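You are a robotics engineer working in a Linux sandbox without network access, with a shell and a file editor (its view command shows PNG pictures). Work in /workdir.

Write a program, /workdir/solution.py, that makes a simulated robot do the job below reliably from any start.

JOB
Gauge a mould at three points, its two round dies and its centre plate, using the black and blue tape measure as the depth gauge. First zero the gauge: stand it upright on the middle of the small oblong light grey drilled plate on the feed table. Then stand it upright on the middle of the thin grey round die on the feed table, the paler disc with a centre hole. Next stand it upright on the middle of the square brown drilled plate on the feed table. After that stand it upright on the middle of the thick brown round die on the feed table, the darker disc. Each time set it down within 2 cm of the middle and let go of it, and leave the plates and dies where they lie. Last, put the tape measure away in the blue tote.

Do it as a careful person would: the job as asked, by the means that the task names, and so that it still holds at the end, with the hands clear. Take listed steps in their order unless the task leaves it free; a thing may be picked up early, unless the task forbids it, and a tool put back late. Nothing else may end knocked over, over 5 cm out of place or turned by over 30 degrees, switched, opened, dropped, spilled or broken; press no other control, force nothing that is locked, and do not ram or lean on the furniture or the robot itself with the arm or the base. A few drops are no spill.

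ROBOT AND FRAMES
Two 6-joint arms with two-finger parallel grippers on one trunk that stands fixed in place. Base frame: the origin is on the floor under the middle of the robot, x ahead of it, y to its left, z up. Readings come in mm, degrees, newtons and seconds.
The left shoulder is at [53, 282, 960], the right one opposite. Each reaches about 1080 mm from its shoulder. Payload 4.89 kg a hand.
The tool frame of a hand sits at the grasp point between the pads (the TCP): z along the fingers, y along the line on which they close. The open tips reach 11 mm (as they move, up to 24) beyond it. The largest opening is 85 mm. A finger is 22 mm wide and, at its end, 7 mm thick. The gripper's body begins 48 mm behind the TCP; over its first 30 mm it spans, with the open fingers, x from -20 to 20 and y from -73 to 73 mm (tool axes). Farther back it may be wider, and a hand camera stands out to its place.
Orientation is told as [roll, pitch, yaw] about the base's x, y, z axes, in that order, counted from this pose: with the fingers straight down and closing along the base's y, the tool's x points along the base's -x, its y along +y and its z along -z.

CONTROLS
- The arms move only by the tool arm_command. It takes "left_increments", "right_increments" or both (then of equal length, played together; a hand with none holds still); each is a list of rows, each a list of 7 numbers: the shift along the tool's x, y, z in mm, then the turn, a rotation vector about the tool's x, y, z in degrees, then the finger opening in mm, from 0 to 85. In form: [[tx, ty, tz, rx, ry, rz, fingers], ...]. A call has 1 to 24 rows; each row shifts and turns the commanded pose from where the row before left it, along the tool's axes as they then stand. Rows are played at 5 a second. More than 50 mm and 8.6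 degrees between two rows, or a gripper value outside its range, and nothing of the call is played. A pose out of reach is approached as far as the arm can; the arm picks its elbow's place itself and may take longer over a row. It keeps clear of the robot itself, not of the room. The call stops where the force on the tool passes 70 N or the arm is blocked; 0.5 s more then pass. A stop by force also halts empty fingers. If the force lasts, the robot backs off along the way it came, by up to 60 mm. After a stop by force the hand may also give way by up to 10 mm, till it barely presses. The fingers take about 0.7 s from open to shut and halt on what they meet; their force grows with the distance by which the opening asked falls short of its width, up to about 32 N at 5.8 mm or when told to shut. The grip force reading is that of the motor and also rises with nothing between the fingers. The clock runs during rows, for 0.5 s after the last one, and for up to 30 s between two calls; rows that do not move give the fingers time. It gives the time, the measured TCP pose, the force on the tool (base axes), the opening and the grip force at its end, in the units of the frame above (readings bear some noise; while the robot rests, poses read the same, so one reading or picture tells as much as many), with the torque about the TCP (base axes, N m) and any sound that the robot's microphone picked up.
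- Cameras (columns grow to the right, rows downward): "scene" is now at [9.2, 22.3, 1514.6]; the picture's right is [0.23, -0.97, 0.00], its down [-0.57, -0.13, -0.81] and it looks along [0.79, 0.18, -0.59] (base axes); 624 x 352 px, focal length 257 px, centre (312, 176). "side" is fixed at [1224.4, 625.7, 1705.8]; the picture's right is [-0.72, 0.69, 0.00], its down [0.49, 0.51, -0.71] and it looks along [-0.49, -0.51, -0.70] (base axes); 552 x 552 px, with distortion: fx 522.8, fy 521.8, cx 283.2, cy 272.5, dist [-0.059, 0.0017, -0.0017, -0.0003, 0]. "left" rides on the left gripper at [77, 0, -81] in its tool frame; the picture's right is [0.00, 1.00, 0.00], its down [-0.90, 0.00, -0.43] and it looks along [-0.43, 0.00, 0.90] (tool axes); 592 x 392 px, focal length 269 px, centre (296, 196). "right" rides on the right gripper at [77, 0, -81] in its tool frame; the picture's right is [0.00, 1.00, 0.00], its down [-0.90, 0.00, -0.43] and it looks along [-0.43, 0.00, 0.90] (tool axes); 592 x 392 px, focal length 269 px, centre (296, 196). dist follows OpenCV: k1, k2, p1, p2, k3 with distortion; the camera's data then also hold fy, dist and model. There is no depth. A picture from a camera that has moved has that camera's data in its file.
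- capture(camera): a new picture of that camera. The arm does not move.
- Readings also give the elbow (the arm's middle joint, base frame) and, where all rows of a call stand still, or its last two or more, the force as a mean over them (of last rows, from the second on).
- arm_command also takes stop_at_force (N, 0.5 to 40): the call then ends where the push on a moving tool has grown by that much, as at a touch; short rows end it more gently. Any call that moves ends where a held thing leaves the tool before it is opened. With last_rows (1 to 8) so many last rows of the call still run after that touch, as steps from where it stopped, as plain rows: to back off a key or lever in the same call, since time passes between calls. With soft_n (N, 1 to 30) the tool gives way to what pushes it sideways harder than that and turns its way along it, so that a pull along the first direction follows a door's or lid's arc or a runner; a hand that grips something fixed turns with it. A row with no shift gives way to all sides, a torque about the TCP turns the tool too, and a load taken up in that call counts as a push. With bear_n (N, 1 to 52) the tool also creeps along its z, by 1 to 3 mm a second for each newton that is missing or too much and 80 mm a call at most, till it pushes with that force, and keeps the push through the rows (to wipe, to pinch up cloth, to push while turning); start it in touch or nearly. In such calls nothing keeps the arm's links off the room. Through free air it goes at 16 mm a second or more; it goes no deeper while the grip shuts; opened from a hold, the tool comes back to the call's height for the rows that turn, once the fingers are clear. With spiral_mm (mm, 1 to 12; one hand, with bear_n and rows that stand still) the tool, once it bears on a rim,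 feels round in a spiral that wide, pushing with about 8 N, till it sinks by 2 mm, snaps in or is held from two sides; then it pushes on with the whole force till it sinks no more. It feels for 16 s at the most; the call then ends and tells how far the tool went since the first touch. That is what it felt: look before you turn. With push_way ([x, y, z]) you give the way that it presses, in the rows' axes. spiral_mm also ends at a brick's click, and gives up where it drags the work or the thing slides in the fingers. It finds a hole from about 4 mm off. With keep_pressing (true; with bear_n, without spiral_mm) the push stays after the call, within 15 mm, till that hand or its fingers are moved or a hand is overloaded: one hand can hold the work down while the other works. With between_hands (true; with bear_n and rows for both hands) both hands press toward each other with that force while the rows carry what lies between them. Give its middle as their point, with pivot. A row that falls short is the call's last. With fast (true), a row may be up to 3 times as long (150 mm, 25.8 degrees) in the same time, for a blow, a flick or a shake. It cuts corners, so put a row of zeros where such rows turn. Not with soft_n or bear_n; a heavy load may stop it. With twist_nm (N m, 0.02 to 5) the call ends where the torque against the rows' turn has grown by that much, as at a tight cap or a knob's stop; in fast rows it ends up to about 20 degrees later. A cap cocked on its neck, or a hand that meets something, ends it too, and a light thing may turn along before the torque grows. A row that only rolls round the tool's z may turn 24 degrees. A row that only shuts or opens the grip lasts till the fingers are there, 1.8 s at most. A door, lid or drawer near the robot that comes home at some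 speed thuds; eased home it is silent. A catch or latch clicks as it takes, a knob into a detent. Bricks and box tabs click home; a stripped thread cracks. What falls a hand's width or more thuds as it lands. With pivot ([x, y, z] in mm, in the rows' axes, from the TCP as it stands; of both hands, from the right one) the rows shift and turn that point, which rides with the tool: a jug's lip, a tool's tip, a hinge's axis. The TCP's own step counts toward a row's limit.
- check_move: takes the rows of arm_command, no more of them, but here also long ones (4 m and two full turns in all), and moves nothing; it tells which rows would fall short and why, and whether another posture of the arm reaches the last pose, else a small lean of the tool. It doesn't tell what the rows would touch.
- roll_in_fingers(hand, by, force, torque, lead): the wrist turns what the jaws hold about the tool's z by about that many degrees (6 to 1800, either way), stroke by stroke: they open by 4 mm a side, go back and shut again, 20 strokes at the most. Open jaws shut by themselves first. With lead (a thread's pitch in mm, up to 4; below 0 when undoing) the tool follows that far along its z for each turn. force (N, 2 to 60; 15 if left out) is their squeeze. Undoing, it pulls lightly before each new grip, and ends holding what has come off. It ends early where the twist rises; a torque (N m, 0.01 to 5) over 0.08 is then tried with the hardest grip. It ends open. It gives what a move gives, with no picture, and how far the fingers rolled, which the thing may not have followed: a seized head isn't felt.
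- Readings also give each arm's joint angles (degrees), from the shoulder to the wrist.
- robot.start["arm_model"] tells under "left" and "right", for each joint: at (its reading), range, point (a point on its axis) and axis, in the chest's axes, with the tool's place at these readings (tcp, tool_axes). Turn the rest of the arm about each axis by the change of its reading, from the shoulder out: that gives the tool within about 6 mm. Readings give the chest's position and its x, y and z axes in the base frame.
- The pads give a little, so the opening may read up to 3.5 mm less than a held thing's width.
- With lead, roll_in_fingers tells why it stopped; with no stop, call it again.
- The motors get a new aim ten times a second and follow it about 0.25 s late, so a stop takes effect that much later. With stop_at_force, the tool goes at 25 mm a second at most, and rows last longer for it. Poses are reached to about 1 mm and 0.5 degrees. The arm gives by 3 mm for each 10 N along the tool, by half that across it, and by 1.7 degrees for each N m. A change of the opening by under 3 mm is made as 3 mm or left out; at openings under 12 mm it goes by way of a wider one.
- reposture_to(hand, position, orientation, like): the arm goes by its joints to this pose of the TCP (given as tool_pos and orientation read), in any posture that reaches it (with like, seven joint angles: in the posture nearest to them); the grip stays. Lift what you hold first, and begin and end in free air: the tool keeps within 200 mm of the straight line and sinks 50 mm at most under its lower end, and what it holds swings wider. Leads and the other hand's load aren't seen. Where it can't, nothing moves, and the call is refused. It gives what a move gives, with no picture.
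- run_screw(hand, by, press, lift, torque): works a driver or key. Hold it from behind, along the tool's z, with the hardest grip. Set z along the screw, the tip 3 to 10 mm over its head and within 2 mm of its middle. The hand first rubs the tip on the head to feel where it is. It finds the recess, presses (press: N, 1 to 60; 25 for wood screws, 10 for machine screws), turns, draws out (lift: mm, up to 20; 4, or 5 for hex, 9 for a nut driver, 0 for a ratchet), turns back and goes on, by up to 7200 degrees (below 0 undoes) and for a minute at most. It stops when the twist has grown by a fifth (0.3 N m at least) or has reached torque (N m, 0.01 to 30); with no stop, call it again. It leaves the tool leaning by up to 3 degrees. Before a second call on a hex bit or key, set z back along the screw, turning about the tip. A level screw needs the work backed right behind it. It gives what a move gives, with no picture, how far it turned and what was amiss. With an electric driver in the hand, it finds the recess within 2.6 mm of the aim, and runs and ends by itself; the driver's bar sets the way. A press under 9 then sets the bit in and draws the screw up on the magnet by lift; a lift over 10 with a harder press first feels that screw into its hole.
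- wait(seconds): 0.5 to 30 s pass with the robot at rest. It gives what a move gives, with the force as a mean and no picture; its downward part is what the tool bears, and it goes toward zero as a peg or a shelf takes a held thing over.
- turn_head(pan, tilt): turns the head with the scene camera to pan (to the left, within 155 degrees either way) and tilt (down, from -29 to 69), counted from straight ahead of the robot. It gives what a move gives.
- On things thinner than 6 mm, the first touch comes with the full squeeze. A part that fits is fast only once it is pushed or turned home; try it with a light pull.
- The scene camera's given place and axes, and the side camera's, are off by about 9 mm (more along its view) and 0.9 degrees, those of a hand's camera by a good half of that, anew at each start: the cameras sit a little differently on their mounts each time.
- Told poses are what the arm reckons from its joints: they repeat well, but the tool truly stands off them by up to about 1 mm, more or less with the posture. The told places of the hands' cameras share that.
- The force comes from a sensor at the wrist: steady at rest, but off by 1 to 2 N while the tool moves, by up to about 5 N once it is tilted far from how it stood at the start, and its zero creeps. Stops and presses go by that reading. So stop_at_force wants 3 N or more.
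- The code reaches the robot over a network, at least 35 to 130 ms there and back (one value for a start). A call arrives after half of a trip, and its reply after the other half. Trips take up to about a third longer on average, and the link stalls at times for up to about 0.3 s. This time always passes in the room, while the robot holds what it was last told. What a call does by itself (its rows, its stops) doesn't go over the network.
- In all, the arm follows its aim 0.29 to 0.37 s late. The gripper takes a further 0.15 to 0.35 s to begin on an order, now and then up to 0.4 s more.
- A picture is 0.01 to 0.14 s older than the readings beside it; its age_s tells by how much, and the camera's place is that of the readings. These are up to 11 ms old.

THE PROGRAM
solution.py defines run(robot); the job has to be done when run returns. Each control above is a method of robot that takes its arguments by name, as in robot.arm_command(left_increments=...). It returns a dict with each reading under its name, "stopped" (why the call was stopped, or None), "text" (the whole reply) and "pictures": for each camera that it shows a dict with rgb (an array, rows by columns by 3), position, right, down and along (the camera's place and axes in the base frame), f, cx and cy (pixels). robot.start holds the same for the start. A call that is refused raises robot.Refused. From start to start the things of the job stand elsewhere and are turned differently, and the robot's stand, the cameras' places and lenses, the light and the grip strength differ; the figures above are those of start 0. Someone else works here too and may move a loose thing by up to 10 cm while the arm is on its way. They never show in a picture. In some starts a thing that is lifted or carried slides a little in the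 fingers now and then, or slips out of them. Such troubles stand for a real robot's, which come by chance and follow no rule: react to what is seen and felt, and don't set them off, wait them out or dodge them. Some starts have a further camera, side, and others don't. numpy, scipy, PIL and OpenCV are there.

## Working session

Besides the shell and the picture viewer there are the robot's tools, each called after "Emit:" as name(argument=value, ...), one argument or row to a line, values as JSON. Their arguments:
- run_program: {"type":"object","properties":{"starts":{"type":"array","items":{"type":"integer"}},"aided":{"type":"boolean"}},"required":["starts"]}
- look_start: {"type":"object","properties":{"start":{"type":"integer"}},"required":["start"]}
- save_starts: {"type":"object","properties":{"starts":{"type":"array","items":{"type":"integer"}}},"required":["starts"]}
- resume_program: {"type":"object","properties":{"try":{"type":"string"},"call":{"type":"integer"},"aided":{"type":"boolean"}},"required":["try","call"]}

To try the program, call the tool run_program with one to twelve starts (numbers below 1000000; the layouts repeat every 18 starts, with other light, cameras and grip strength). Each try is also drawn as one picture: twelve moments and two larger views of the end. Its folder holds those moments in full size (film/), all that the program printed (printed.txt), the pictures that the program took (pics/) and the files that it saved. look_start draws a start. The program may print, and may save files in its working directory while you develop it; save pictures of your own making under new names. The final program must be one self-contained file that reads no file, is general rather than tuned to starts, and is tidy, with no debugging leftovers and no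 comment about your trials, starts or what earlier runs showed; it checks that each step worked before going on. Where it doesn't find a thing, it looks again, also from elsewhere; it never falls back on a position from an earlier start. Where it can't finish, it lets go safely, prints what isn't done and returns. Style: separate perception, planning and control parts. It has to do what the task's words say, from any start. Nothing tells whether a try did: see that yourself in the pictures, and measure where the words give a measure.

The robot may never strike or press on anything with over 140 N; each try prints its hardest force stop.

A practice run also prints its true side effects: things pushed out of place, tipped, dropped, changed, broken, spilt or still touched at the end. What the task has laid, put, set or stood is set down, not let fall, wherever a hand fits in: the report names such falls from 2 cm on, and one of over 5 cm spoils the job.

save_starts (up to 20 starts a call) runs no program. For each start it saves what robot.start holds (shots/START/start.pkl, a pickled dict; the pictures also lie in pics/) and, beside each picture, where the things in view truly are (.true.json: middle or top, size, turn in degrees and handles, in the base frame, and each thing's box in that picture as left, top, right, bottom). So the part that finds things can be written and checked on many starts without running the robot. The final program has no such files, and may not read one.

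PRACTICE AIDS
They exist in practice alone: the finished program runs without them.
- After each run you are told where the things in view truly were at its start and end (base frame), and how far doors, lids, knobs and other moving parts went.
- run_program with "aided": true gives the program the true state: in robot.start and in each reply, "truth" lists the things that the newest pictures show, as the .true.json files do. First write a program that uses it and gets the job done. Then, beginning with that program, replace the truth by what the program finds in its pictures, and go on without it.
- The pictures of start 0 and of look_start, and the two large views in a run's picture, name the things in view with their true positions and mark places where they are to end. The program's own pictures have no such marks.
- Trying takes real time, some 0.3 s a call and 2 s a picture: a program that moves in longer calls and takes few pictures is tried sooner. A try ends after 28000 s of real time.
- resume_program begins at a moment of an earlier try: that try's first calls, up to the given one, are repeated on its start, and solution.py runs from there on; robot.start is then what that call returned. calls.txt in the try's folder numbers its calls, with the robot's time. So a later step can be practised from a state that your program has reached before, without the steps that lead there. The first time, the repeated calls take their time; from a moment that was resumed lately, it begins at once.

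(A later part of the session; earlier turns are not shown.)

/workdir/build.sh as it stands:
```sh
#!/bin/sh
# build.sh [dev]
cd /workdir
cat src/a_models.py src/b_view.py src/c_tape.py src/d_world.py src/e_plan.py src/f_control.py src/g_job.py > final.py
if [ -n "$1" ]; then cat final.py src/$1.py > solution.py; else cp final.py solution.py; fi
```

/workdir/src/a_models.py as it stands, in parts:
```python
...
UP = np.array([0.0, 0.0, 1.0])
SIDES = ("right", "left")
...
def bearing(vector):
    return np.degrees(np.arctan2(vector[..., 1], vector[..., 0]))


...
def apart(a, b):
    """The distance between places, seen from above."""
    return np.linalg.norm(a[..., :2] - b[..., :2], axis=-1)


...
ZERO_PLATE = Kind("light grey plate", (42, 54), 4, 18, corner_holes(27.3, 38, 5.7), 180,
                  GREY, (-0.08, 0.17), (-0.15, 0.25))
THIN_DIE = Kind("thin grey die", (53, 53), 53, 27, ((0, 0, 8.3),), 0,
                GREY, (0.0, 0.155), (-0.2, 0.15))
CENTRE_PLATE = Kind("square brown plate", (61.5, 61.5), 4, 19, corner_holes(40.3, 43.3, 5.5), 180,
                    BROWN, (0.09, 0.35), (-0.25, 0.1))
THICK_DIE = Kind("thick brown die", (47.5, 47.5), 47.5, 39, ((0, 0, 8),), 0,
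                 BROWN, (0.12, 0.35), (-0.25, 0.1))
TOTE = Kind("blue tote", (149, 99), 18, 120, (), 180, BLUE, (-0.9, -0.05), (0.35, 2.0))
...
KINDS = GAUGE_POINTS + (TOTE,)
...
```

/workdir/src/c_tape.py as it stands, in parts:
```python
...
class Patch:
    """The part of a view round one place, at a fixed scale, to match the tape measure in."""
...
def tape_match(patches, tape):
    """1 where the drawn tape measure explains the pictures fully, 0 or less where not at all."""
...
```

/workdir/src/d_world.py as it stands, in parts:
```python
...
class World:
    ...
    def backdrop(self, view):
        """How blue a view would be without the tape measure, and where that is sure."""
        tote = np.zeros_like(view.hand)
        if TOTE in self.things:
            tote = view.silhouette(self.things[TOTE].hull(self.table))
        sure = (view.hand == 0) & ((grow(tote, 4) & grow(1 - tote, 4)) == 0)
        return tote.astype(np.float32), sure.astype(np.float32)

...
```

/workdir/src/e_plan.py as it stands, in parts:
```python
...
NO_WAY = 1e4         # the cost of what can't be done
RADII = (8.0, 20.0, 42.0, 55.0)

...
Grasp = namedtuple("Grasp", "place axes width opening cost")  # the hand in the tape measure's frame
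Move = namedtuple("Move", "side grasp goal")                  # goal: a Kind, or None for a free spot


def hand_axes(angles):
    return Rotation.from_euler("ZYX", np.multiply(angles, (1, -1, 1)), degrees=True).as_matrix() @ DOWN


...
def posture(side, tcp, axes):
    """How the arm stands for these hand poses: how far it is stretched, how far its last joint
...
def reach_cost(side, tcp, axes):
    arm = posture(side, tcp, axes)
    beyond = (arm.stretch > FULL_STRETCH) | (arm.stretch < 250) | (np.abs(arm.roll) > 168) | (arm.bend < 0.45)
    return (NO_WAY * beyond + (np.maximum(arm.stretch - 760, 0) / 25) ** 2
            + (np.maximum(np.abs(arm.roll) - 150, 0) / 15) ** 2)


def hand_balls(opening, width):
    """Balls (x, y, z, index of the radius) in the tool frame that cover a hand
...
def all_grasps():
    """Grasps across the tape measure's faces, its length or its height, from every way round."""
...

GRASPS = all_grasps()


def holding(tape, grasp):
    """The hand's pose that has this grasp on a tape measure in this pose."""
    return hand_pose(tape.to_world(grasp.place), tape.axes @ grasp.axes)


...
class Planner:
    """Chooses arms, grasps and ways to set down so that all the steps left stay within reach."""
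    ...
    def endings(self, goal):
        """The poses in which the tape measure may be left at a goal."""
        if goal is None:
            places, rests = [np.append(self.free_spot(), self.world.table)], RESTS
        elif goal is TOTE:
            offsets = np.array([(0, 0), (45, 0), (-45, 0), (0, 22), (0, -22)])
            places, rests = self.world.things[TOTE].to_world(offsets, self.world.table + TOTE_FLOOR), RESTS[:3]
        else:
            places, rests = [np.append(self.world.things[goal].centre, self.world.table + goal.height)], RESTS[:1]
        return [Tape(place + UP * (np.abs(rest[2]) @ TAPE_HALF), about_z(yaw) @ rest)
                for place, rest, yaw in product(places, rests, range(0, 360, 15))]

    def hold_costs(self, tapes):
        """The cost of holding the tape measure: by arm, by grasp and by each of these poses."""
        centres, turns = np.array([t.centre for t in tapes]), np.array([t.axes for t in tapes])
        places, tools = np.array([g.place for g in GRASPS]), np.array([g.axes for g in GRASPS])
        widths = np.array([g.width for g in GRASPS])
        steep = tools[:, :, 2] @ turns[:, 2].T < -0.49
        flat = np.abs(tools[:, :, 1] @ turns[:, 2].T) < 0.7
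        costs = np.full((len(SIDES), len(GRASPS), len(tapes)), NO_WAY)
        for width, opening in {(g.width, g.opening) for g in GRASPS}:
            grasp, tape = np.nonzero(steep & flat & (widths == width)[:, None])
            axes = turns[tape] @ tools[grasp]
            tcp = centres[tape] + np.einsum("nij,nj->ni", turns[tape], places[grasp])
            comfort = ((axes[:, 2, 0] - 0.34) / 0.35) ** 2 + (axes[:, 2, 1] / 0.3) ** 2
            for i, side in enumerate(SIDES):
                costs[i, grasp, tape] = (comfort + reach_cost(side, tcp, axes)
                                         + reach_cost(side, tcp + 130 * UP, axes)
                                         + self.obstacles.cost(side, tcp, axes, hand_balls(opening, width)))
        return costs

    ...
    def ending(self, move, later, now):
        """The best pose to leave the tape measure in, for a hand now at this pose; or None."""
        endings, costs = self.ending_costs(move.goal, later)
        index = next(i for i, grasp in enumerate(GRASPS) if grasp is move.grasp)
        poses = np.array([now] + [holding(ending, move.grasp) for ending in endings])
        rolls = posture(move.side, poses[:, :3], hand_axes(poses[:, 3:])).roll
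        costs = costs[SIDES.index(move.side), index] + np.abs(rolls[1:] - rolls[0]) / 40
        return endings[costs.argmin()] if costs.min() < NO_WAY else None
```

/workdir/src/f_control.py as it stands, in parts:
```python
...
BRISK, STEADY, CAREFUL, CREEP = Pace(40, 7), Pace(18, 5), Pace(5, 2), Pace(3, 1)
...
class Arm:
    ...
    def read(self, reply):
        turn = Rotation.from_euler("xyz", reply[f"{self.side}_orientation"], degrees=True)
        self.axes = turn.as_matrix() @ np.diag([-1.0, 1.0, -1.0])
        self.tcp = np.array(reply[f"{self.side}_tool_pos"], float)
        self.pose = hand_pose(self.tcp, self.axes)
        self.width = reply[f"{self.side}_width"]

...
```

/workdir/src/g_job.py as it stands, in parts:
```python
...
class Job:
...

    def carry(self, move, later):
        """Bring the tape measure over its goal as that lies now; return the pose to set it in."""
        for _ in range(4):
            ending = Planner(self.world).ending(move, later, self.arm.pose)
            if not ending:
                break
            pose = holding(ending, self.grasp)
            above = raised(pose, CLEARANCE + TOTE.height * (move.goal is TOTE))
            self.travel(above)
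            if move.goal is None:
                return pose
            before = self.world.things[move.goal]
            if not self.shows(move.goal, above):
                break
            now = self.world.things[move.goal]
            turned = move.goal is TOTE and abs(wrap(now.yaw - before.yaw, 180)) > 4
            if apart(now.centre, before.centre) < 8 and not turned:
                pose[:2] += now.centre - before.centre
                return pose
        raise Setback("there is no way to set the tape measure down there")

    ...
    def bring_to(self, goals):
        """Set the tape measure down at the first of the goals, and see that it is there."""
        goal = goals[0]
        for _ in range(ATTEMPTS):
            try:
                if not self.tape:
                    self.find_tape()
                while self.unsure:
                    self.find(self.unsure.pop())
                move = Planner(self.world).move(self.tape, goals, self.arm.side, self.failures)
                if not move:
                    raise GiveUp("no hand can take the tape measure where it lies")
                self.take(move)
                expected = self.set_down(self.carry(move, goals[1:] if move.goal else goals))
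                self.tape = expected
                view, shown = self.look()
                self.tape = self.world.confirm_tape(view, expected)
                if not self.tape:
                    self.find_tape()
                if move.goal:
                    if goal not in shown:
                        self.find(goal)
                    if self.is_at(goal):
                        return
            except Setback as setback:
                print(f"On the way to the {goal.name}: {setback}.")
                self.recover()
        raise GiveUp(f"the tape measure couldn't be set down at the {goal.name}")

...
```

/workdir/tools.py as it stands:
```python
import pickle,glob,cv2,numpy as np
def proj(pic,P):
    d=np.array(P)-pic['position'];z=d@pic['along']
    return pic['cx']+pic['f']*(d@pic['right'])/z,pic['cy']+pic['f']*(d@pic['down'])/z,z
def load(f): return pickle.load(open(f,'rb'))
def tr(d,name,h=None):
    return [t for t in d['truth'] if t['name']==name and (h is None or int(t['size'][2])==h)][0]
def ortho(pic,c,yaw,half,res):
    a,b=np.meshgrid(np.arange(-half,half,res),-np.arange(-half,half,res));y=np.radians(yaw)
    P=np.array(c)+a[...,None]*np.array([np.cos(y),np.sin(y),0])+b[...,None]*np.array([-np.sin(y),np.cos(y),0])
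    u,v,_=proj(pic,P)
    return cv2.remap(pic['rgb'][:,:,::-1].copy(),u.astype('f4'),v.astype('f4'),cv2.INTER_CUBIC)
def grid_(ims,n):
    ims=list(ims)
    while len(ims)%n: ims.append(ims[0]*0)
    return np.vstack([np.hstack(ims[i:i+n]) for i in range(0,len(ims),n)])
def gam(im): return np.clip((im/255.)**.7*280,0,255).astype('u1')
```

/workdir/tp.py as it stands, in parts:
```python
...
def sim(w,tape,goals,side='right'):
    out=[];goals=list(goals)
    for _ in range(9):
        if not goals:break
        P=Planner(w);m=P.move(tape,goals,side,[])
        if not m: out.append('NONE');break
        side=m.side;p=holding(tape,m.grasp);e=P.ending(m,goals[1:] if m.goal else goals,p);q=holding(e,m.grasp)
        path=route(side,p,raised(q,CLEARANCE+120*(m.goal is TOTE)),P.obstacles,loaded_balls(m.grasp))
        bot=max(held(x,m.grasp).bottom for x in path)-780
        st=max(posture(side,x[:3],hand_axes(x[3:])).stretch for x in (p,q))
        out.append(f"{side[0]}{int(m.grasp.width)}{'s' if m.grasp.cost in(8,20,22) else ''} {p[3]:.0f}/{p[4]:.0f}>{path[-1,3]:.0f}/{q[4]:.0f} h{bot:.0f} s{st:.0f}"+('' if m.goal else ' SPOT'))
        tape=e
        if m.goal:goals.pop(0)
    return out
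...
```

```bash
cd /workdir && df -h . | tail -1 && python - <<'E'
s=open('src/e_plan.py').read()
i=s.index('    def hold_costs')
s=s[:i]+'''    def holds(self, tapes):
        """What it costs to hold the tape measure in each of these poses, by arm and by grasp."""
        centres, turns = np.array([t.centre for t in tapes]), np.array([t.axes for t in tapes])
        places, tools = np.array([g.place for g in GRASPS]), np.array([g.axes for g in GRASPS])
        widths = np.array([g.width for g in GRASPS])
        steep = tools[:, :, 2] @ turns[:, 2].T < -0.49
        flat = np.abs(tools[:, :, 1] @ turns[:, 2].T) < 0.7
        costs = np.full((len(SIDES), len(GRASPS), len(tapes)), NO_WAY)
        rolls = np.zeros_like(costs)
        for width, opening in {(g.width, g.opening) for g in GRASPS}:
            grasp, tape = np.nonzero(steep & flat & (widths == width)[:, None])
            axes = turns[tape] @ tools[grasp]
            tcp = centres[tape] + np.einsum("nij,nj->ni", turns[tape], places[grasp])
            comfort = ((axes[:, 2, 0] - 0.34) / 0.35) ** 2 + (axes[:, 2, 1] / 0.3) ** 2
            for i, side in enumerate(SIDES):
                rolls[i, grasp, tape] = posture(side, tcp, axes).roll
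                costs[i, grasp, tape] = (comfort + reach_cost(side, tcp, axes)
                                         + reach_cost(side, tcp + 130 * UP, axes)
                                         + self.obstacles.cost(side, tcp, axes, hand_balls(opening, width)))
        return Holds(tapes, costs, rolls)

    def set_downs(self, goals):
        """The holds that leave it at the first goal, with the cost of all later steps added."""
        def going_on(onward):
            return (holds.costs + (onward + GRASP_COSTS)[..., None]).min((0, 1))

        holds = self.holds(self.endings(goals[0]))
        if len(goals) == 1:
            return holds
        onward = self.set_downs(goals[1:]).costs.min(-1)
        if goals[0] is FREE_SPOT:  # it may take a second change of grasp there
            twice = (holds.costs + going_on(onward)).min(-1) + EXTRA_MOVE
            later = going_on(np.minimum(onward, twice)) + EXTRA_MOVE
        else:  # a later step that is out of the way must not keep this one from being done
            later = going_on(onward)
            later = np.minimum(later - later.min(), 4 * EXTRA_MOVE)
        return holds._replace(costs=holds.costs + later)

    def move(self, tape, goals, side_now, failures):
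        """The best next move towards the goals, or None. Shuns hand poses that have failed."""
        now = self.holds([tape])
        taking = now.costs[..., 0] + GRASP_COSTS + [[2 * (side != side_now)] for side in SIDES]
        for pose in failures:
            if apart(pose, tape.centre) < 30:
                failed = tape.axes.T @ hand_axes(pose[3:])
                taking += [EXTRA_MOVE * (np.trace(failed.T @ grasp.axes) > 2.7) for grasp in GRASPS]
        options = []
        for stops in (goals, [FREE_SPOT] + goals):
            then = self.set_downs(stops)
            costs = taking + (then.costs + np.abs(then.rolls - now.rolls) / TURN_A_COST).min(-1)
            side, grasp = np.unravel_index(costs.argmin(), costs.shape)
            options.append((costs.min(), Move(SIDES[side], GRASPS[grasp], stops)))
        cost, move = min(options, key=lambda option: option[0])
        return move if cost < NO_WAY else None

    def ending(self, move, pose):
        """The best pose to leave the tape measure in, for a hand that has it at this pose; or None."""
        then = self.set_downs(move.goals)
        row = SIDES.index(move.side), [grasp is move.grasp for grasp in GRASPS].index(True)
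        roll = posture(move.side, pose[:3], hand_axes(pose[3:])).roll
        costs = then.costs[row] + np.abs(then.rolls[row] - roll) / TURN_A_COST
        return then.tapes[costs.argmin()] if costs.min() < NO_WAY else None
'''
s=s.replace('''Move = namedtuple("Move", "side grasp goal")                  # goal: a Kind, or None for a free spot
''','''Holds = namedtuple("Holds", "tapes costs rolls")              # arrays by arm, grasp and tape pose
Move = namedtuple("Move", "side grasp goals")                 # it goes to the first of the goals
FREE_SPOT = "free spot"                                       # a goal beside the kinds of things
''').replace('if goal is None:\n            places','if goal is FREE_SPOT:\n            places')
s=s.replace('''GRASPS = all_grasps()
''','''GRASPS = all_grasps()
GRASP_COSTS = np.array([grasp.cost for grasp in GRASPS])
''').replace('''RADII = (''','''EXTRA_MOVE = 15.0    # the cost of setting the tape measure down once more
TURN_A_COST = 40.0   # degrees of turning it on the way that cost 1
RADII = (''')
open('src/e_plan.py','w').write(s)
s=open('src/g_job.py').read()
s=s.replace('''    def carry(self, move, later):
        """Bring the tape measure over its goal as that lies now; return the pose to set it in."""
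        for _ in range(4):
            ending = Planner(self.world).ending(move, later, self.arm.pose)''','''    def carry(self, move):
        """Bring the tape measure over its goal as that lies now; return the pose to set it in."""
        goal = move.goals[0]
        for _ in range(4):
            ending = Planner(self.world).ending(move, self.arm.pose)''')
s=s.replace('if move.goal is None','if goal is FREE_SPOT').replace('self.carry(move, goals[1:] if move.goal else goals)','self.carry(move)').replace('if move.goal:','if move.goals[0] is goal:').replace('move.goal is','goal is').replace('[move.goal]','[goal]').replace('(move.goal,','(goal,')
open('src/g_job.py','w').write(s)
s=open('tp.py').read()
s=s.replace('P.ending(m,goals[1:] if m.goal else goals,p)','P.ending(m,p)').replace('m.goal is TOTE','m.goals[0] is TOTE').replace("if m.goal ","if m.goals[0] is not FREE_SPOT ").replace('if m.goal:','if m.goals[0] is not FREE_SPOT:')
open('tp.py','w').write(s)
E
cat > src/dev.py <<'E'


# ---------------- development logging ----------------
import pickle, time, traceback
_NAMES={ZERO_PLATE:('drilled plate',18),THIN_DIE:('round die',27),CENTRE_PLATE:('drilled plate',19),THICK_DIE:('round die',39),TOTE:('dispatch tote',120)}
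_T={};_REC=[];_LOG=[];_S={'t':0,'n':0,'c':0}
def _log(*a): _LOG.append('%6.1f c%d p%d '%(_S['t'],_S['c'],_S['n'])+' '.join(str(np.round(x,1).tolist()) if isinstance(x,(np.ndarray,np.floating)) else str(x) for x in a))
class _Proxy:
    def __init__(s,r): s.r=r;s.start=r.start;s.Refused=r.Refused;_REC.append({k:v for k,v in r.start.items() if k!='pictures'})
    def arm_command(s,**k):
        r=s.r.arm_command(**k);_REC.append(r);_S['t']=r['time_s'];_S['c']+=1
        side='left' if 'left_increments' in k else 'right'
        if r['stopped']: _log('  stop',r['stopped'],r[side+'_tool_pos'],r[side+'_contact_force'],r[side+'_width'])
        return r
    def capture(s,camera):
        r=s.r.capture(camera=camera);_S['n']+=1;_S['c']+=1
        p=dict(r['pictures'][camera]);p['rgb']=cv2.imencode('.png',np.asarray(p['rgb']))[1]
        _REC.append(dict(r,pictures={camera:p}))
        for t in r.get('truth') or []:
            if 'size' in t:_T[t['name'],int(t['size'][2])]=t
        return r
def _errs(w,kinds): return {k.name.split()[0]:np.round(w.things[k].centre-_T[_NAMES[k]]['centre'][:2],1).tolist() if _NAMES[k] in _T else np.round(w.things[k].centre).tolist() for k in KINDS if k in kinds}
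def _tape(t):
    if not t: return None
    u=_T.get(('tape measure',67))
    return '%s yaw %.0f tilt %.0f'%(t.centre.round(1).tolist(),bearing(t.axes[:,0]),t.tilt)+(' err %s true yaw %s tilt %s'%((t.centre-u['centre']).round(1).tolist(),u['yaw'],u.get('tilt')) if u else '')
def _hook(cls,name,fn):
    old=getattr(cls,name)
    def new(*a,**k):
        r=old(*a,**k);fn(r,*a,**k);return r
    setattr(cls,name,new)
def _sv(r,w,views):
    _log('survey',np.float64(w.table),'front',w.front,{s:m.round(1).tolist() for s,m in w.mounts.items()},_errs(w,w.things));np.save('clutter0.npy',w.clutter.astype('u1'));_S['w']=w
_hook(World,'survey',_sv)
_hook(World,'update',lambda r,w,v,t=None:_log('  look',v.side,_errs(w,r)))
_hook(World,'confirm_tape',lambda r,w,v,e:_log('  confirm',_tape(r),'%.2f'%tape_match([Patch(v,e.centre,w.backdrop(v))],r or e)))
_hook(World,'identify_tape',lambda r,w,v,n:_log('  identify',n,_tape(r),r and '%.2f'%tape_match([Patch(x,r.centre,w.backdrop(x)) for x in v],r)))
_hook(Planner,'move',lambda r,p,t,*a:_log('move',*((r.side,r.grasp.width,r.grasp.cost,holding(t,r.grasp),getattr(r.goals[0],'name','spot')) if r else [None])))
_hook(Planner,'ending',lambda r,p,m,x:_log('  ending',r and holding(r,m.grasp)))
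_hook(Arm,'follow',lambda r,a,path,pace,**k:(pace is not BRISK or r) and _log('    follow',a.side,pace.mm,'to',a.pose,'top',path[:,2].max(),'err',a.tcp-path[-1,:3],a.width,r and r[:24]))
_hook(Job,'is_at',lambda r,j,k:_log('is_at',k.name,r,np.float64(apart(j.tape.centre,j.world.things[k].centre)),'true',np.float64(apart(np.array(_T['tape measure',67]['centre']),np.array(_T[_NAMES[k]]['centre']))) if _T else ''))
_print=print
def print(*a): _log('PRINT',*a);(a[0].startswith('Done') or _print(*a))
_run=run
def run(robot):
    try: _run(_Proxy(robot))
    except Exception: _log(traceback.format_exc());_print(traceback.format_exc()[-700:])
    _print('end',_S['t'],'s',_S['n'],'pictures; steps done',sum('PRINT Done' in l for l in _LOG))
    open('log.txt','w').write('\n'.join(_LOG)+'\n');pickle.dump(_REC,open('rec.pkl','wb'))
    if 'w' in _S: np.save('clutter1.npy',_S['w'].clutter.astype('u1'))
E
./build.sh dev && python tp.py | cut -c1-170
```

```text
/dev/vda        252G  2.2G   80G   3% /
0 r32 -90/20>-90/20 h50 s732 | r32 90/20>45/20 h59 s737 | r32 45/30>60/30 h59 s745 | r32 60/30>75/30 h71 s745 | l32 75/20>120/20 h156 s718 5.0s
1 r32 90/30>75/30 h50 s751 | r32 75/20>60/20 h59 s693 | r32 60/30>60/30 h59 s724 | r32 60/50>45/50 h71 s761 | l32 45/30>45/30 h156 s734 5.4s
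2 r32 90/20>75/20 h50 s606 | r32 75/20>75/20 h59 s735 | r32 75/20>90/20 h59 s735 | r32 90/20>105/20 h71 s724 | r32 105/30>90/30 h156 s755 5.7s
3 r32 90/20>75/20 h50 s581 | r32 -105/20>-120/20 h59 s710 | r32 60/20>60/20 h59 s743 | r32 60/20>75/20 h71 s743 | l32 -105/20>-135/20 h156 s704 5.6s
4 r32 90/20>75/20 h50 s577 | r32 75/20>75/20 h59 s723 | r32 75/20>90/20 h59 s723 | r32 90/30>90/30 h71 s747 | l32 -90/20>-120/20 h156 s737 5.7s
5 r32 90/30>75/30 h50 s603 | r32 75/20>75/20 h59 s672 | r32 75/20>90/20 h59 s700 | r32 90/30>90/30 h71 s740 | r32 90/30>60/30 h156 s740 5.6s
6 r32 -90/20>-105/20 h50 s727 | r32 75/20>60/20 h59 s643 | r32 60/20>75/20 h59 s710 | r32 75/30>75/30 h71 s747 | l32 -105/10>-60/10 h156 s727 5.6s
7 r32 90/20>75/20 h50 s608 | r32 75/20>75/20 h59 s712 | r32 75/30>90/30 h59 s763 | l32 -90/50>-60/50 h71 s764 | l32 -60/30>-45/30 h156 s746 5.7s
8 r32 90/20>75/20 h50 s673 | r32 75/20>75/20 h59 s606 | r32 -105/30>-45/30 h59 s747 | l32 -45/30>-45/30 h71 s756 | l32 -45/20>-60/20 h156 s728 5.7s
9 r32 90/20>75/20 h50 s606 | r32 75/20>60/20 h59 s654 | r32 60/20>75/20 h59 s692 | r32 75/30>90/30 h71 s729 | l32 -90/20>-30/20 h156 s729 5.7s
10 r32 90/20>75/20 h50 s616 | r32 75/30>60/30 h59 s745 | r32 60/30>75/30 h59 s745 | r32 75/20>45/20 h71 s748 | l32 45/20>60/20 h156 s749 5.7s
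11 r32 90/20>75/20 h50 s575 | r32 75/20>75/20 h59 s626 | r32 75/20>90/20 h59 s683 | r32 90/30>90/30 h71 s743 | l32 -90/30>-45/30 h156 s729 5.8s
12 r32 90/20>75/20 h50 s654 | r32 75/20>75/20 h59 s722 | r32 75/20>75/20 h59 s728 | r32 75/40>90/40 h71 s764 | l32 -90/30>-135/30 h156 s778 5.6s
13 r32 90/20>75/20 h50 s620 | r32 -105/20>-120/20 h59 s730 | r32 60/20>90/20 h59 s719 | l32 -90/30>-75/30 h71 s741 | l32 -75/30>-45/30 h156 s741 5.4s
14 r32 -90/20>-105/20 h50 s543 | r32 75/20>75/20 h59 s630 | r32 -105/20>-90/20 h59 s709 | r32 90/20>105/20 h71 s736 | r32 105/20>60/20 h156 s736 5.6s
15 r32 90/20>75/20 h50 s674 | r32 -105/20>-120/20 h59 s697 | r32 60/30>45/30 h59 s742 | r32 45/40>45/40 h71 s764 | l32 45/30>45/30 h156 s778 5.5s
16 r32 -90/20>-105/20 h50 s594 | r32 75/20>60/20 h59 s645 | r32 60/20>75/20 h59 s679 | r32 75/20>90/20 h71 s732 | r32 90/20>75/20 h156 s752 5.5s
17 r32 -90/20>-105/20 h50 s515 | r32 -105/20>-120/20 h59 s648 | r32 60/20>75/20 h59 s533 | r32 75/20>90/20 h71 s627 | r32 -90/20>-60/20 h156 s733 5.5s
```

Emit:
run_program(
  starts=[0],
  aided=true,
)

```text
start 0: the program ran to its end; ended at 209 s after 104 calls; force stops 0; side effects: none; picture: runs/006_start0/film.png
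truly, at the start (base frame, mm): tape measure middle [771.0, -66.0, 813.0], turned -90.0 degrees; drilled plate middle [697.0, -165.0, 789.0], turned 82.0 degrees; round die middle [951.0, -242.0, 794.0], turned -102.0 degrees; drilled plate middle [940.0, -90.0, 789.0], turned -90.0 degrees; round die middle [797.0, 106.0, 800.0], turned 124.0 degrees; dispatch tote middle [812.0, 374.0, 840.0], turned 64.0 degrees
truly, at the end (base frame, mm): tape measure middle [791.0, 334.0, 817.0], turned 15.0 degrees; drilled plate middle [697.0, -165.0, 789.0], turned 82.0 degrees; round die middle [951.0, -242.0, 794.0], turned -102.0 degrees; drilled plate middle [940.0, -90.0, 789.0], turned -90.0 degrees; round die middle [797.0, 106.0, 800.0], turned 124.0 degrees; dispatch tote middle [812.0, 374.0, 840.0], turned 64.0 degrees
truly, parts that move: emergency stop knob slides from 0 (shut) to 8 (open) mm: 0 at the start, 0 to 0 on the way, 0 at the end; start button slides from 0 (shut) to 5 (open) mm: -0 at the start, -0 to -0 on the way, -0 at the end; stop button slides from 0 (shut) to 5 (open) mm: -0 at the start, -0 to -0 on the way, -0 at the end; mode selector turns from 0 (shut) to 60 (open) degrees: 0 at the start, 0 to 0 on the way, 0 at the end; bench scale tare button slides from 0 (shut) to 2 (open) mm: -0 at the start, -0 to -0 on the way, -0 at the end
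end 209.3 s 28 pictures; steps done 5
```

```bash
cd /workdir && cat runs/006_start0/log.txt | cut -c1-220; cat > cl.py <<'E'
from tools import *
import sys
ims=[cv2.resize(cv2.applyColorMap(np.load(f'{r}/clutter{k}.npy')[::-1,::-1],cv2.COLORMAP_JET),None,fx=1.5,fy=1.5,interpolation=0) for r in sys.argv[2:] for k in sys.argv[1]]
cv2.imwrite('viz/a.png',grid_(ims,min(3,len(ims))))
E
cat > pp.py <<'E'
from tools import *
import sys
R=[r for r in load(sys.argv[1]+'/rec.pkl') if r.get('pictures')]
ims=[]
for i in map(int,sys.argv[2:]):
    p=list(R[i-1]['pictures'].values())[0];im=gam(cv2.imdecode(p['rgb'],1)[:,:,::-1]).copy();cv2.putText(im,str(i),(5,20),0,.7,(0,255,255),2);ims.append(im)
if len(ims)>4: ims=[cv2.resize(i,None,fx=.75,fy=.75,interpolation=cv2.INTER_AREA) for i in ims]
cv2.imwrite('viz/b.png',grid_(ims,min(len(ims),3 if len(ims)>4 else 2)))
E
python cl.py 01 runs/006_start0; python pp.py runs/006_start0 1 2 3 4 5 6 7 8 9
```

```text
   1.4 c1 p0     follow right 18 to [521.5, -205.3, 1132.1, 180.0, -0.1, -0.1] top 1132.4 err [0.0, 0.1, -0.3] 85.3 None
  30.5 c16 p6 survey 779.8 front 470.0 {'right': [0.2, -0.8, -1.6, -0.4, -0.3, -0.2], 'left': [3.4, -0.8, 0.6, 0.1, -0.2, -0.5]} {'light': [0.7, -0.3], 'thin': [-0.5, 1.3], 'square': [-0.5, 0.7], 'thick': [-1.1, -0.1], '
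  36.5 c18 p7   look right {'light': [0.5, -0.7], 'thin': [-0.2, 0.8], 'square': [-0.3, -0.3], 'thick': [-0.9, -1.5]}
  39.4 c20 p8   look right {'light': [1.0, 0.8], 'square': [-1.5, 1.7], 'thick': [-0.9, -1.5]}
  43.2 c22 p9   look right {'light': [0.9, -0.1], 'thin': [-0.2, 0.8], 'square': [-2.4, 0.5]}
  43.2 c22 p9   identify [772.5, -65.4, 813.3] [770.3, -65.9, 813.3] yaw -89 tilt 0 err [-0.7, 0.1, 0.3] true yaw -90.0 tilt 1 0.93
  43.2 c22 p9 move right 72.0 12 [771.8, -65.9, 821.5, -179.3, 10.0, 0.0] light grey plate
  48.9 c24 p10   look right {'light': [1.7, 0.2], 'square': [-0.8, 1.2], 'thick': [0.2, -1.3]}
  48.9 c24 p10   confirm [771.5, -65.6, 813.3] yaw -89 tilt 0 err [0.5, 0.4, 0.3] true yaw -90.0 tilt 1 0.97
  51.2 c25 p10     follow right 5 to [773.5, -65.9, 881.2, -179.6, 10.0, -0.2] top 896.7 err [0.5, -0.3, -0.3] 85.3 None
  54.7 c26 p10     follow right 5 to [773.3, -65.3, 823.2, -179.3, 9.9, 0.2] top 881.2 err [0.3, 0.3, 1.7] 85.3 None
  56.8 c27 p10   ending [700.2, -164.8, 839.5, 180.0, 10.0, 0.0]
  59.7 c28 p10     follow right 18 to [772.8, -65.5, 931.2, -179.3, 9.9, 0.2] top 931.5 err [-0.5, 0.2, -0.3] 71.6 None
  62.9 c29 p10     follow right 18 to [701.0, -165.5, 871.4, -179.8, 9.9, 0.2] top 931.6 err [0.8, -0.7, -0.1] 71.6 None
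  62.9 c30 p11   look right {'light': [2.1, 0.5]}
  64.5 c31 p11     follow right 18 to [700.7, -164.1, 871.6, -179.8, 9.9, 0.1] top 871.5 err [0.1, 0.4, 0.1] 71.6 None
  68.0 c32 p11   stop stopped in row 14 (right hand): the force on the tool changed by as much as was asked; the commanded pose now lies on the row's line, as far along as the tool got [700.1, -164.5, 841.3] [1.0, -0.3, 
  68.0 c32 p11     follow right 3 to [700.1, -164.5, 841.3, 179.7, 9.9, 0.2] top 871.6 err [-0.6, -0.4, 29.8] 71.6 stopped in row 14 (right
  71.6 c34 p11     follow right 18 to [700.2, -164.5, 916.5, 179.7, 9.9, 0.2] top 916.4 err [0.0, 0.0, 0.1] 85.3 None
  71.6 c35 p12   look right {'light': [1.9, 0.5], 'square': [-0.8, 1.2]}
  71.6 c35 p12   confirm [698.6, -163.5, 831.3] yaw -90 tilt 0 err [0.6, 0.5, 0.3] true yaw -91.0 tilt 1 0.96
  71.6 c35 p12 is_at light grey plate True 1.1 true 1.4
  71.6 c35 p12 PRINT Done: light grey plate.
  71.6 c35 p12 move right 32.0 0 [698.6, -161.6, 836.4, -90.2, 20.0, 0.0] thin grey die
  76.8 c37 p13   look right {'light': [0.0, 0.7], 'thin': [-0.2, 0.8], 'square': [-0.8, 1.2]}
  76.8 c37 p13   confirm [697.3, -163.9, 831.3] yaw -91 tilt 0 err [-0.7, 0.1, 0.3] true yaw -91.0 tilt 1 0.97
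  79.0 c38 p13     follow right 5 to [697.5, -162.2, 896.0, -90.6, 19.9, -0.1] top 911.7 err [0.2, -0.1, -0.4] 65.9 None
  82.5 c39 p13     follow right 5 to [697.4, -161.4, 836.4, -91.1, 19.9, -0.1] top 896.0 err [0.1, 0.7, -0.0] 65.9 None
  84.1 c40 p13   ending [949.1, -240.3, 845.4, -30.0, 20.0, 0.0]
  86.1 c41 p13     follow right 18 to [697.2, -162.0, 868.0, -91.1, 19.9, -0.1] top 868.5 err [-0.1, -0.6, -0.5] 32.0 None
  90.4 c42 p13     follow right 18 to [949.0, -239.9, 878.6, -30.2, 20.2, 0.3] top 877.4 err [-0.1, 0.4, 1.2] 32.0 None
  90.4 c43 p14   look right {'square': [-0.8, 1.2]}
  93.0 c44 p14     follow right 18 to [888.3, -205.7, 891.9, -29.9, 19.7, -0.3] top 892.4 err [-0.2, -0.4, -0.5] 32.0 None
  93.0 c45 p15   look right {'thin': [-1.5, 0.7], 'square': [-1.1, -0.7]}
  95.4 c46 p15     follow right 18 to [949.4, -239.6, 878.2, -30.1, 20.1, 0.1] top 891.9 err [0.3, 0.7, 0.8] 32.0 None
  96.8 c47 p15     follow right 18 to [947.8, -240.3, 877.2, -30.0, 20.1, 0.1] top 878.2 err [-0.1, 0.0, -0.2] 32.0 None
 100.5 c48 p15   stop stopped in row 14 (right hand): the force on the tool changed by as much as was asked; the commanded pose now lies on the row's line, as far along as the tool got [947.0, -240.4, 845.7] [-0.1, -0.3,
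 100.5 c48 p15     follow right 3 to [947.0, -240.4, 845.7, -30.0, 20.0, 0.1] top 877.2 err [-0.8, -0.1, 37.3] 32.0 stopped in row 14 (right
 104.2 c50 p15     follow right 18 to [947.5, -240.4, 920.6, -30.0, 20.0, 0.1] top 920.8 err [0.4, 0.0, -0.2] 66.2 None
 104.2 c51 p16   look right {'thin': [-1.4, 1.1], 'square': [-1.1, -0.7]}
 104.2 c51 p16   confirm [949.1, -242.5, 840.3] yaw -30 tilt 0 err [0.1, -0.5, 0.3] true yaw -30.0 tilt 1 0.96
 104.2 c51 p16 is_at thin grey die True 1.7 true 2.0
 104.2 c51 p16 PRINT Done: thin grey die.
 104.2 c51 p16 move right 32.0 0 [946.8, -241.1, 845.0, -29.6, 30.0, 0.0] square brown plate
 106.7 c53 p17   look right {}
 106.7 c53 p17   confirm [949.3, -242.5, 840.3] yaw -30 tilt 0 err [0.3, -0.5, 0.3] true yaw -30.0 tilt 1 0.97
 109.0 c54 p17     follow right 5 to [948.1, -241.6, 905.1, -29.6, 30.1, -0.5] top 920.0 err [1.1, -0.4, 0.1] 66.2 None
 112.8 c55 p17     follow right 5 to [946.8, -241.2, 845.4, -29.8, 29.8, 0.0] top 905.1 err [-0.2, -0.0, 0.4] 66.2 None
 114.3 c56 p17   ending [936.2, -90.0, 837.0, -15.0, 30.0, 0.0]
 116.2 c57 p17     follow right 18 to [946.2, -240.5, 877.0, -29.8, 29.7, 0.0] top 877.1 err [-0.6, 0.7, -0.1] 32.0 None
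 119.2 c58 p17     follow right 18 to [935.8, -90.7, 868.2, -14.9, 30.2, 0.1] top 877.1 err [-0.4, -0.7, -0.8] 32.0 None
 119.2 c59 p18   look right {'thin': [-0.0, 1.5], 'square': [-1.1, -0.7]}
 120.8 c60 p18     follow right 18 to [936.1, -90.1, 869.6, -14.9, 30.2, 0.1] top 869.0 err [-0.1, -0.1, 0.6] 32.0 None
 124.5 c61 p18   stop stopped in row 15 (right hand): the force on the tool changed by as much as was asked; the commanded pose now lies on the row's line, as far along as the tool got [936.9, -89.6, 837.1] [-1.0, 0.2, -
 124.5 c61 p18     follow right 3 to [936.9, -89.6, 837.1, -14.9, 30.2, 0.1] top 869.6 err [0.8, 0.5, 29.1] 32.0 stopped in row 15 (right
 128.0 c63 p18     follow right 18 to [937.0, -89.6, 912.0, -14.9, 30.2, 0.1] top 912.1 err [0.1, 0.0, -0.1] 66.2 None
 128.0 c64 p19   look right {'thin': [0.4, 1.5], 'square': [-0.5, -0.2]}
 128.0 c64 p19   confirm [939.5, -91.2, 832.3] yaw -14 tilt 0 err [-0.5, -0.2, 0.3] true yaw -15.0 tilt 1 0.97
 128.0 c64 p19 is_at square brown plate True 1.0 true 1.0
 128.0 c64 p19 PRINT Done: square brown plate.
 128.0 c64 p19 move right 32.0 0 [936.9, -90.5, 837.0, -14.5, 30.0, -0.0] thick brown die
 130.4 c65 p19     follow right 18 to [936.6, -89.4, 926.3, -14.9, 30.1, 0.1] top 926.2 err [-0.4, 0.2, 0.1] 66.2 None
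 131.7 c67 p20   look right {'thin': [0.3, 1.7], 'square': [-0.4, -0.0]}
 131.7 c67 p20   confirm [939.7, -91.0, 832.3] yaw -15 tilt 0 err [-0.3, 0.0, 0.3] true yaw -15.0 tilt 1 0.98
 134.0 c68 p20     follow right 5 to [937.3, -90.4, 896.1, -14.2, 29.7, -0.2] top 912.4 err [0.2, -0.1, -0.9] 66.2 None
 137.5 c69 p20     follow right 5 to [937.0, -90.4, 837.6, -14.9, 30.1, 0.1] top 896.1 err [-0.1, -0.1, 0.6] 66.2 None
 139.1 c70 p20   ending [794.5, 104.7, 857.0, 0.0, 30.0, 0.0]
 141.0 c71 p20     follow right 18 to [937.1, -89.3, 868.4, -14.9, 30.1, 0.1] top 869.1 err [0.2, 1.1, -0.7] 32.0 None
 145.0 c72 p20     follow right 18 to [794.6, 104.0, 889.5, -0.1, 29.7, -0.3] top 889.0 err [0.1, -0.7, 0.5] 32.0 None
 145.0 c73 p21   look right {'square': [-0.3, 2.0]}
 147.5 c74 p21     follow right 18 to [724.6, 104.0, 903.6, 0.4, 30.2, -0.1] top 904.0 err [0.1, -0.7, -0.4] 32.0 None
 147.5 c75 p22   look right {'square': [-0.3, 2.0], 'thick': [-1.7, 0.1]}
 150.1 c76 p22     follow right 18 to [794.2, 105.2, 889.3, -0.4, 30.0, 0.5] top 903.6 err [-0.3, 0.5, 0.3] 32.0 None
 151.5 c77 p22     follow right 18 to [793.3, 105.8, 888.6, -0.2, 30.1, -0.1] top 889.3 err [0.7, -0.3, -0.4] 32.0 None
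 155.0 c78 p22   stop stopped in row 14 (right hand): the force on the tool changed by as much as was asked; the commanded pose now lies on the row's line, as far along as the tool got [792.8, 105.8, 858.3] [-1.0, 0.1, -
 155.0 c78 p22     follow right 3 to [792.8, 105.8, 858.3, -0.1, 30.1, -0.1] top 888.6 err [-0.5, 0.0, 50.3] 32.0 stopped in row 14 (right
 158.7 c80 p22     follow right 18 to [792.8, 106.0, 933.7, -0.1, 30.1, -0.1] top 933.4 err [0.0, 0.2, 0.3] 66.2 None
 158.7 c81 p23   look right {'square': [0.0, 1.7]}
 158.7 c81 p23   confirm [795.7, 105.2, 852.3] yaw -0 tilt 0 err [-0.3, -0.8, -0.7] true yaw 0.0 tilt 1 0.98
 160.6 c82 p23     follow right 18 to [793.0, 105.9, 950.4, -0.1, 30.1, -0.1] top 950.7 err [0.2, -0.1, -0.3] 66.2 None
 162.9 c84 p24   look right {'light': [1.8, 0.7], 'thin': [1.1, 1.9], 'square': [0.5, 1.5], 'thick': [-0.5, 0.2], 'blue': [-3.6, -7.1]}
 162.9 c84 p24 is_at thick brown die True 1.2 true 1.0
 162.9 c84 p24 PRINT Done: thick brown die.
 162.9 c84 p24 move left 32.0 0 [796.7, 105.2, 857.6, 179.8, 10.0, 0.0] blue tote
 175.8 c88 p25   look left {'thick': [-0.2, 0.1]}
 175.8 c88 p25   confirm [795.4, 105.8, 852.3] yaw -1 tilt 0 err [-0.6, -0.2, -0.7] true yaw 0.0 tilt 1 0.98
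 178.0 c89 p25     follow left 5 to [796.6, 105.8, 918.3, 179.8, 9.9, -0.1] top 931.6 err [0.2, -0.0, 0.7] 66.2 None
 181.8 c90 p25     follow left 5 to [796.4, 105.5, 856.8, 179.3, 10.4, 0.0] top 918.3 err [0.0, -0.3, -0.8] 66.2 None
 183.6 c91 p25   ending [789.3, 326.8, 822.6, -165.0, 10.0, 0.0]
 185.4 c92 p25     follow left 18 to [795.9, 105.8, 889.2, 179.3, 10.4, 0.1] top 889.8 err [-0.3, 0.2, -0.6] 32.0 None
 189.8 c93 p25     follow left 18 to [789.6, 327.8, 974.7, -165.3, 9.8, 0.3] top 974.6 err [0.3, 1.0, 0.1] 32.0 None
 189.8 c94 p26   look left {'thick': [0.4, 0.7], 'blue': [-1.2, -0.2]}
 192.7 c95 p26     follow left 18 to [791.2, 333.3, 854.5, -164.8, 10.0, -0.1] top 974.7 err [-0.5, -0.4, -0.1] 32.0 None
 196.3 c96 p26   stop stopped in row 15 (left hand): the force on the tool changed by as much as was asked; the commanded pose now lies on the row's line, as far along as the tool got [791.6, 333.4, 822.0] [-0.6, -0.4, -
 196.3 c96 p26     follow left 3 to [791.6, 333.4, 822.0, -164.8, 10.1, -0.2] top 854.5 err [0.4, 0.1, 13.4] 32.0 stopped in row 15 (left 
 200.0 c98 p26     follow left 18 to [791.8, 333.2, 896.8, -164.8, 10.0, -0.2] top 897.0 err [0.1, -0.2, -0.2] 66.2 None
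 200.0 c99 p27   look left {}
 200.0 c99 p27   confirm [792.2, 334.8, 817.3] yaw 15 tilt 0 err [1.2, 0.8, 0.3] true yaw 15.0 tilt 1 0.96
 202.6 c100 p27     follow left 18 to [791.9, 333.6, 967.8, -164.8, 10.0, -0.1] top 967.2 err [0.1, 0.4, 0.6] 66.2 None
 204.8 c102 p28   look left {'square': [0.5, 1.5], 'thick': [-0.3, 0.2], 'blue': [-1.8, 0.0]}
 204.8 c102 p28 is_at blue tote True 43.1 true 45.2
 204.8 c102 p28 PRINT Done: blue tote.
 206.4 c103 p28     follow left 18 to [718.2, 349.7, 1095.8, -164.9, -10.0, 0.2] top 1095.2 err [-0.1, 0.2, 0.6] 66.2 None
```

View /workdir/viz/a.png

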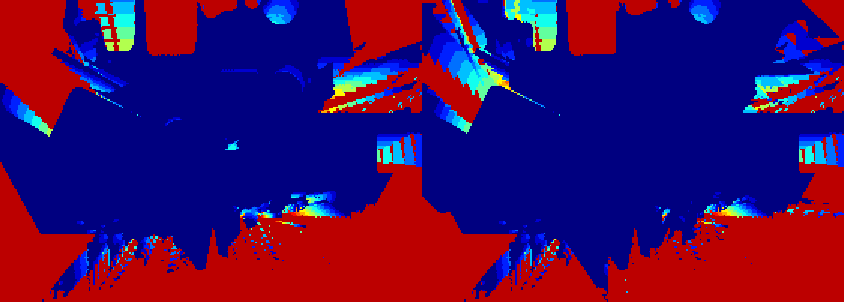

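View /workdir/viz/b.png

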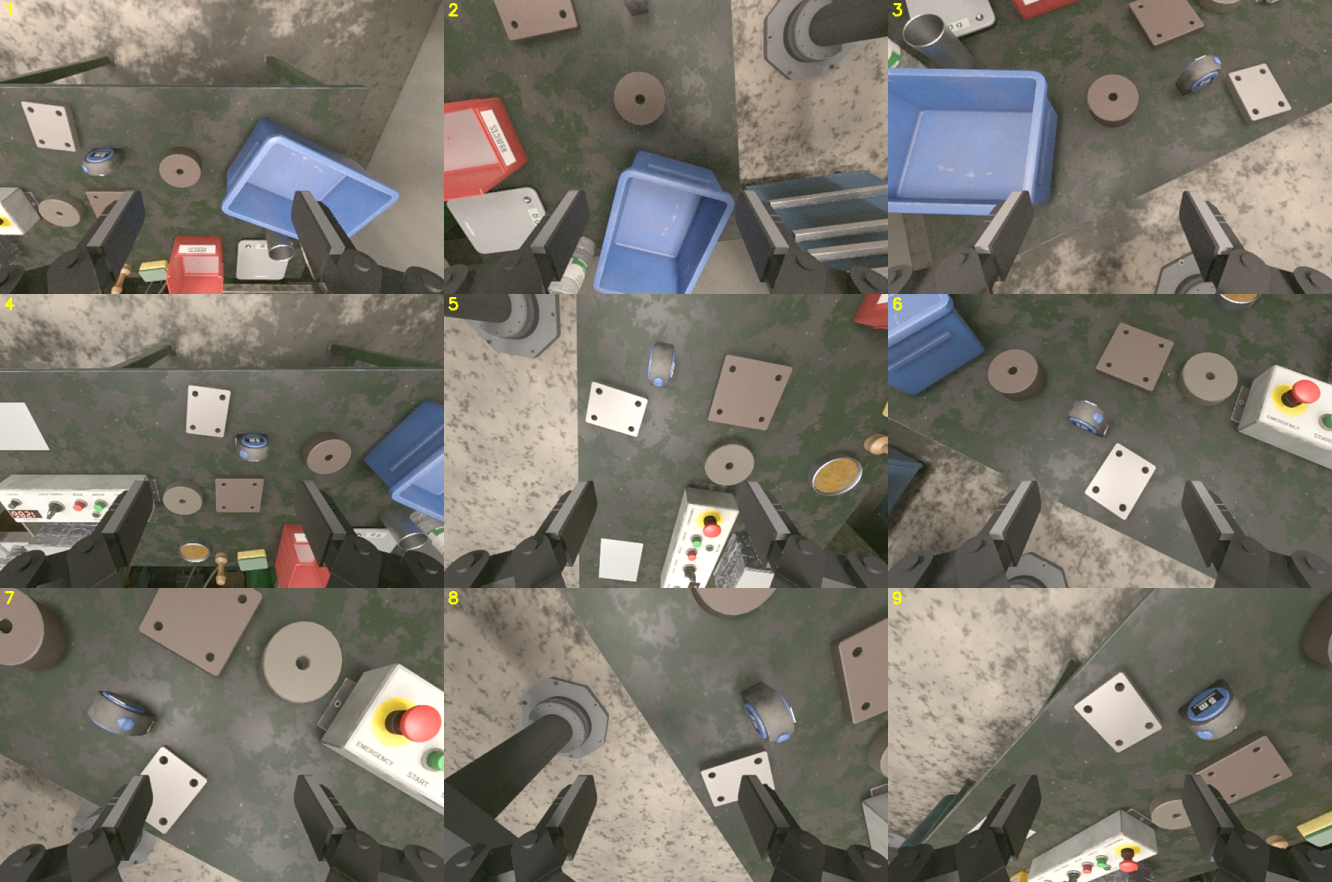

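```bash
cd /workdir && python pp.py runs/006_start0 11 14 16 17 18 21 23 26 27
```

```text
(no output)
```

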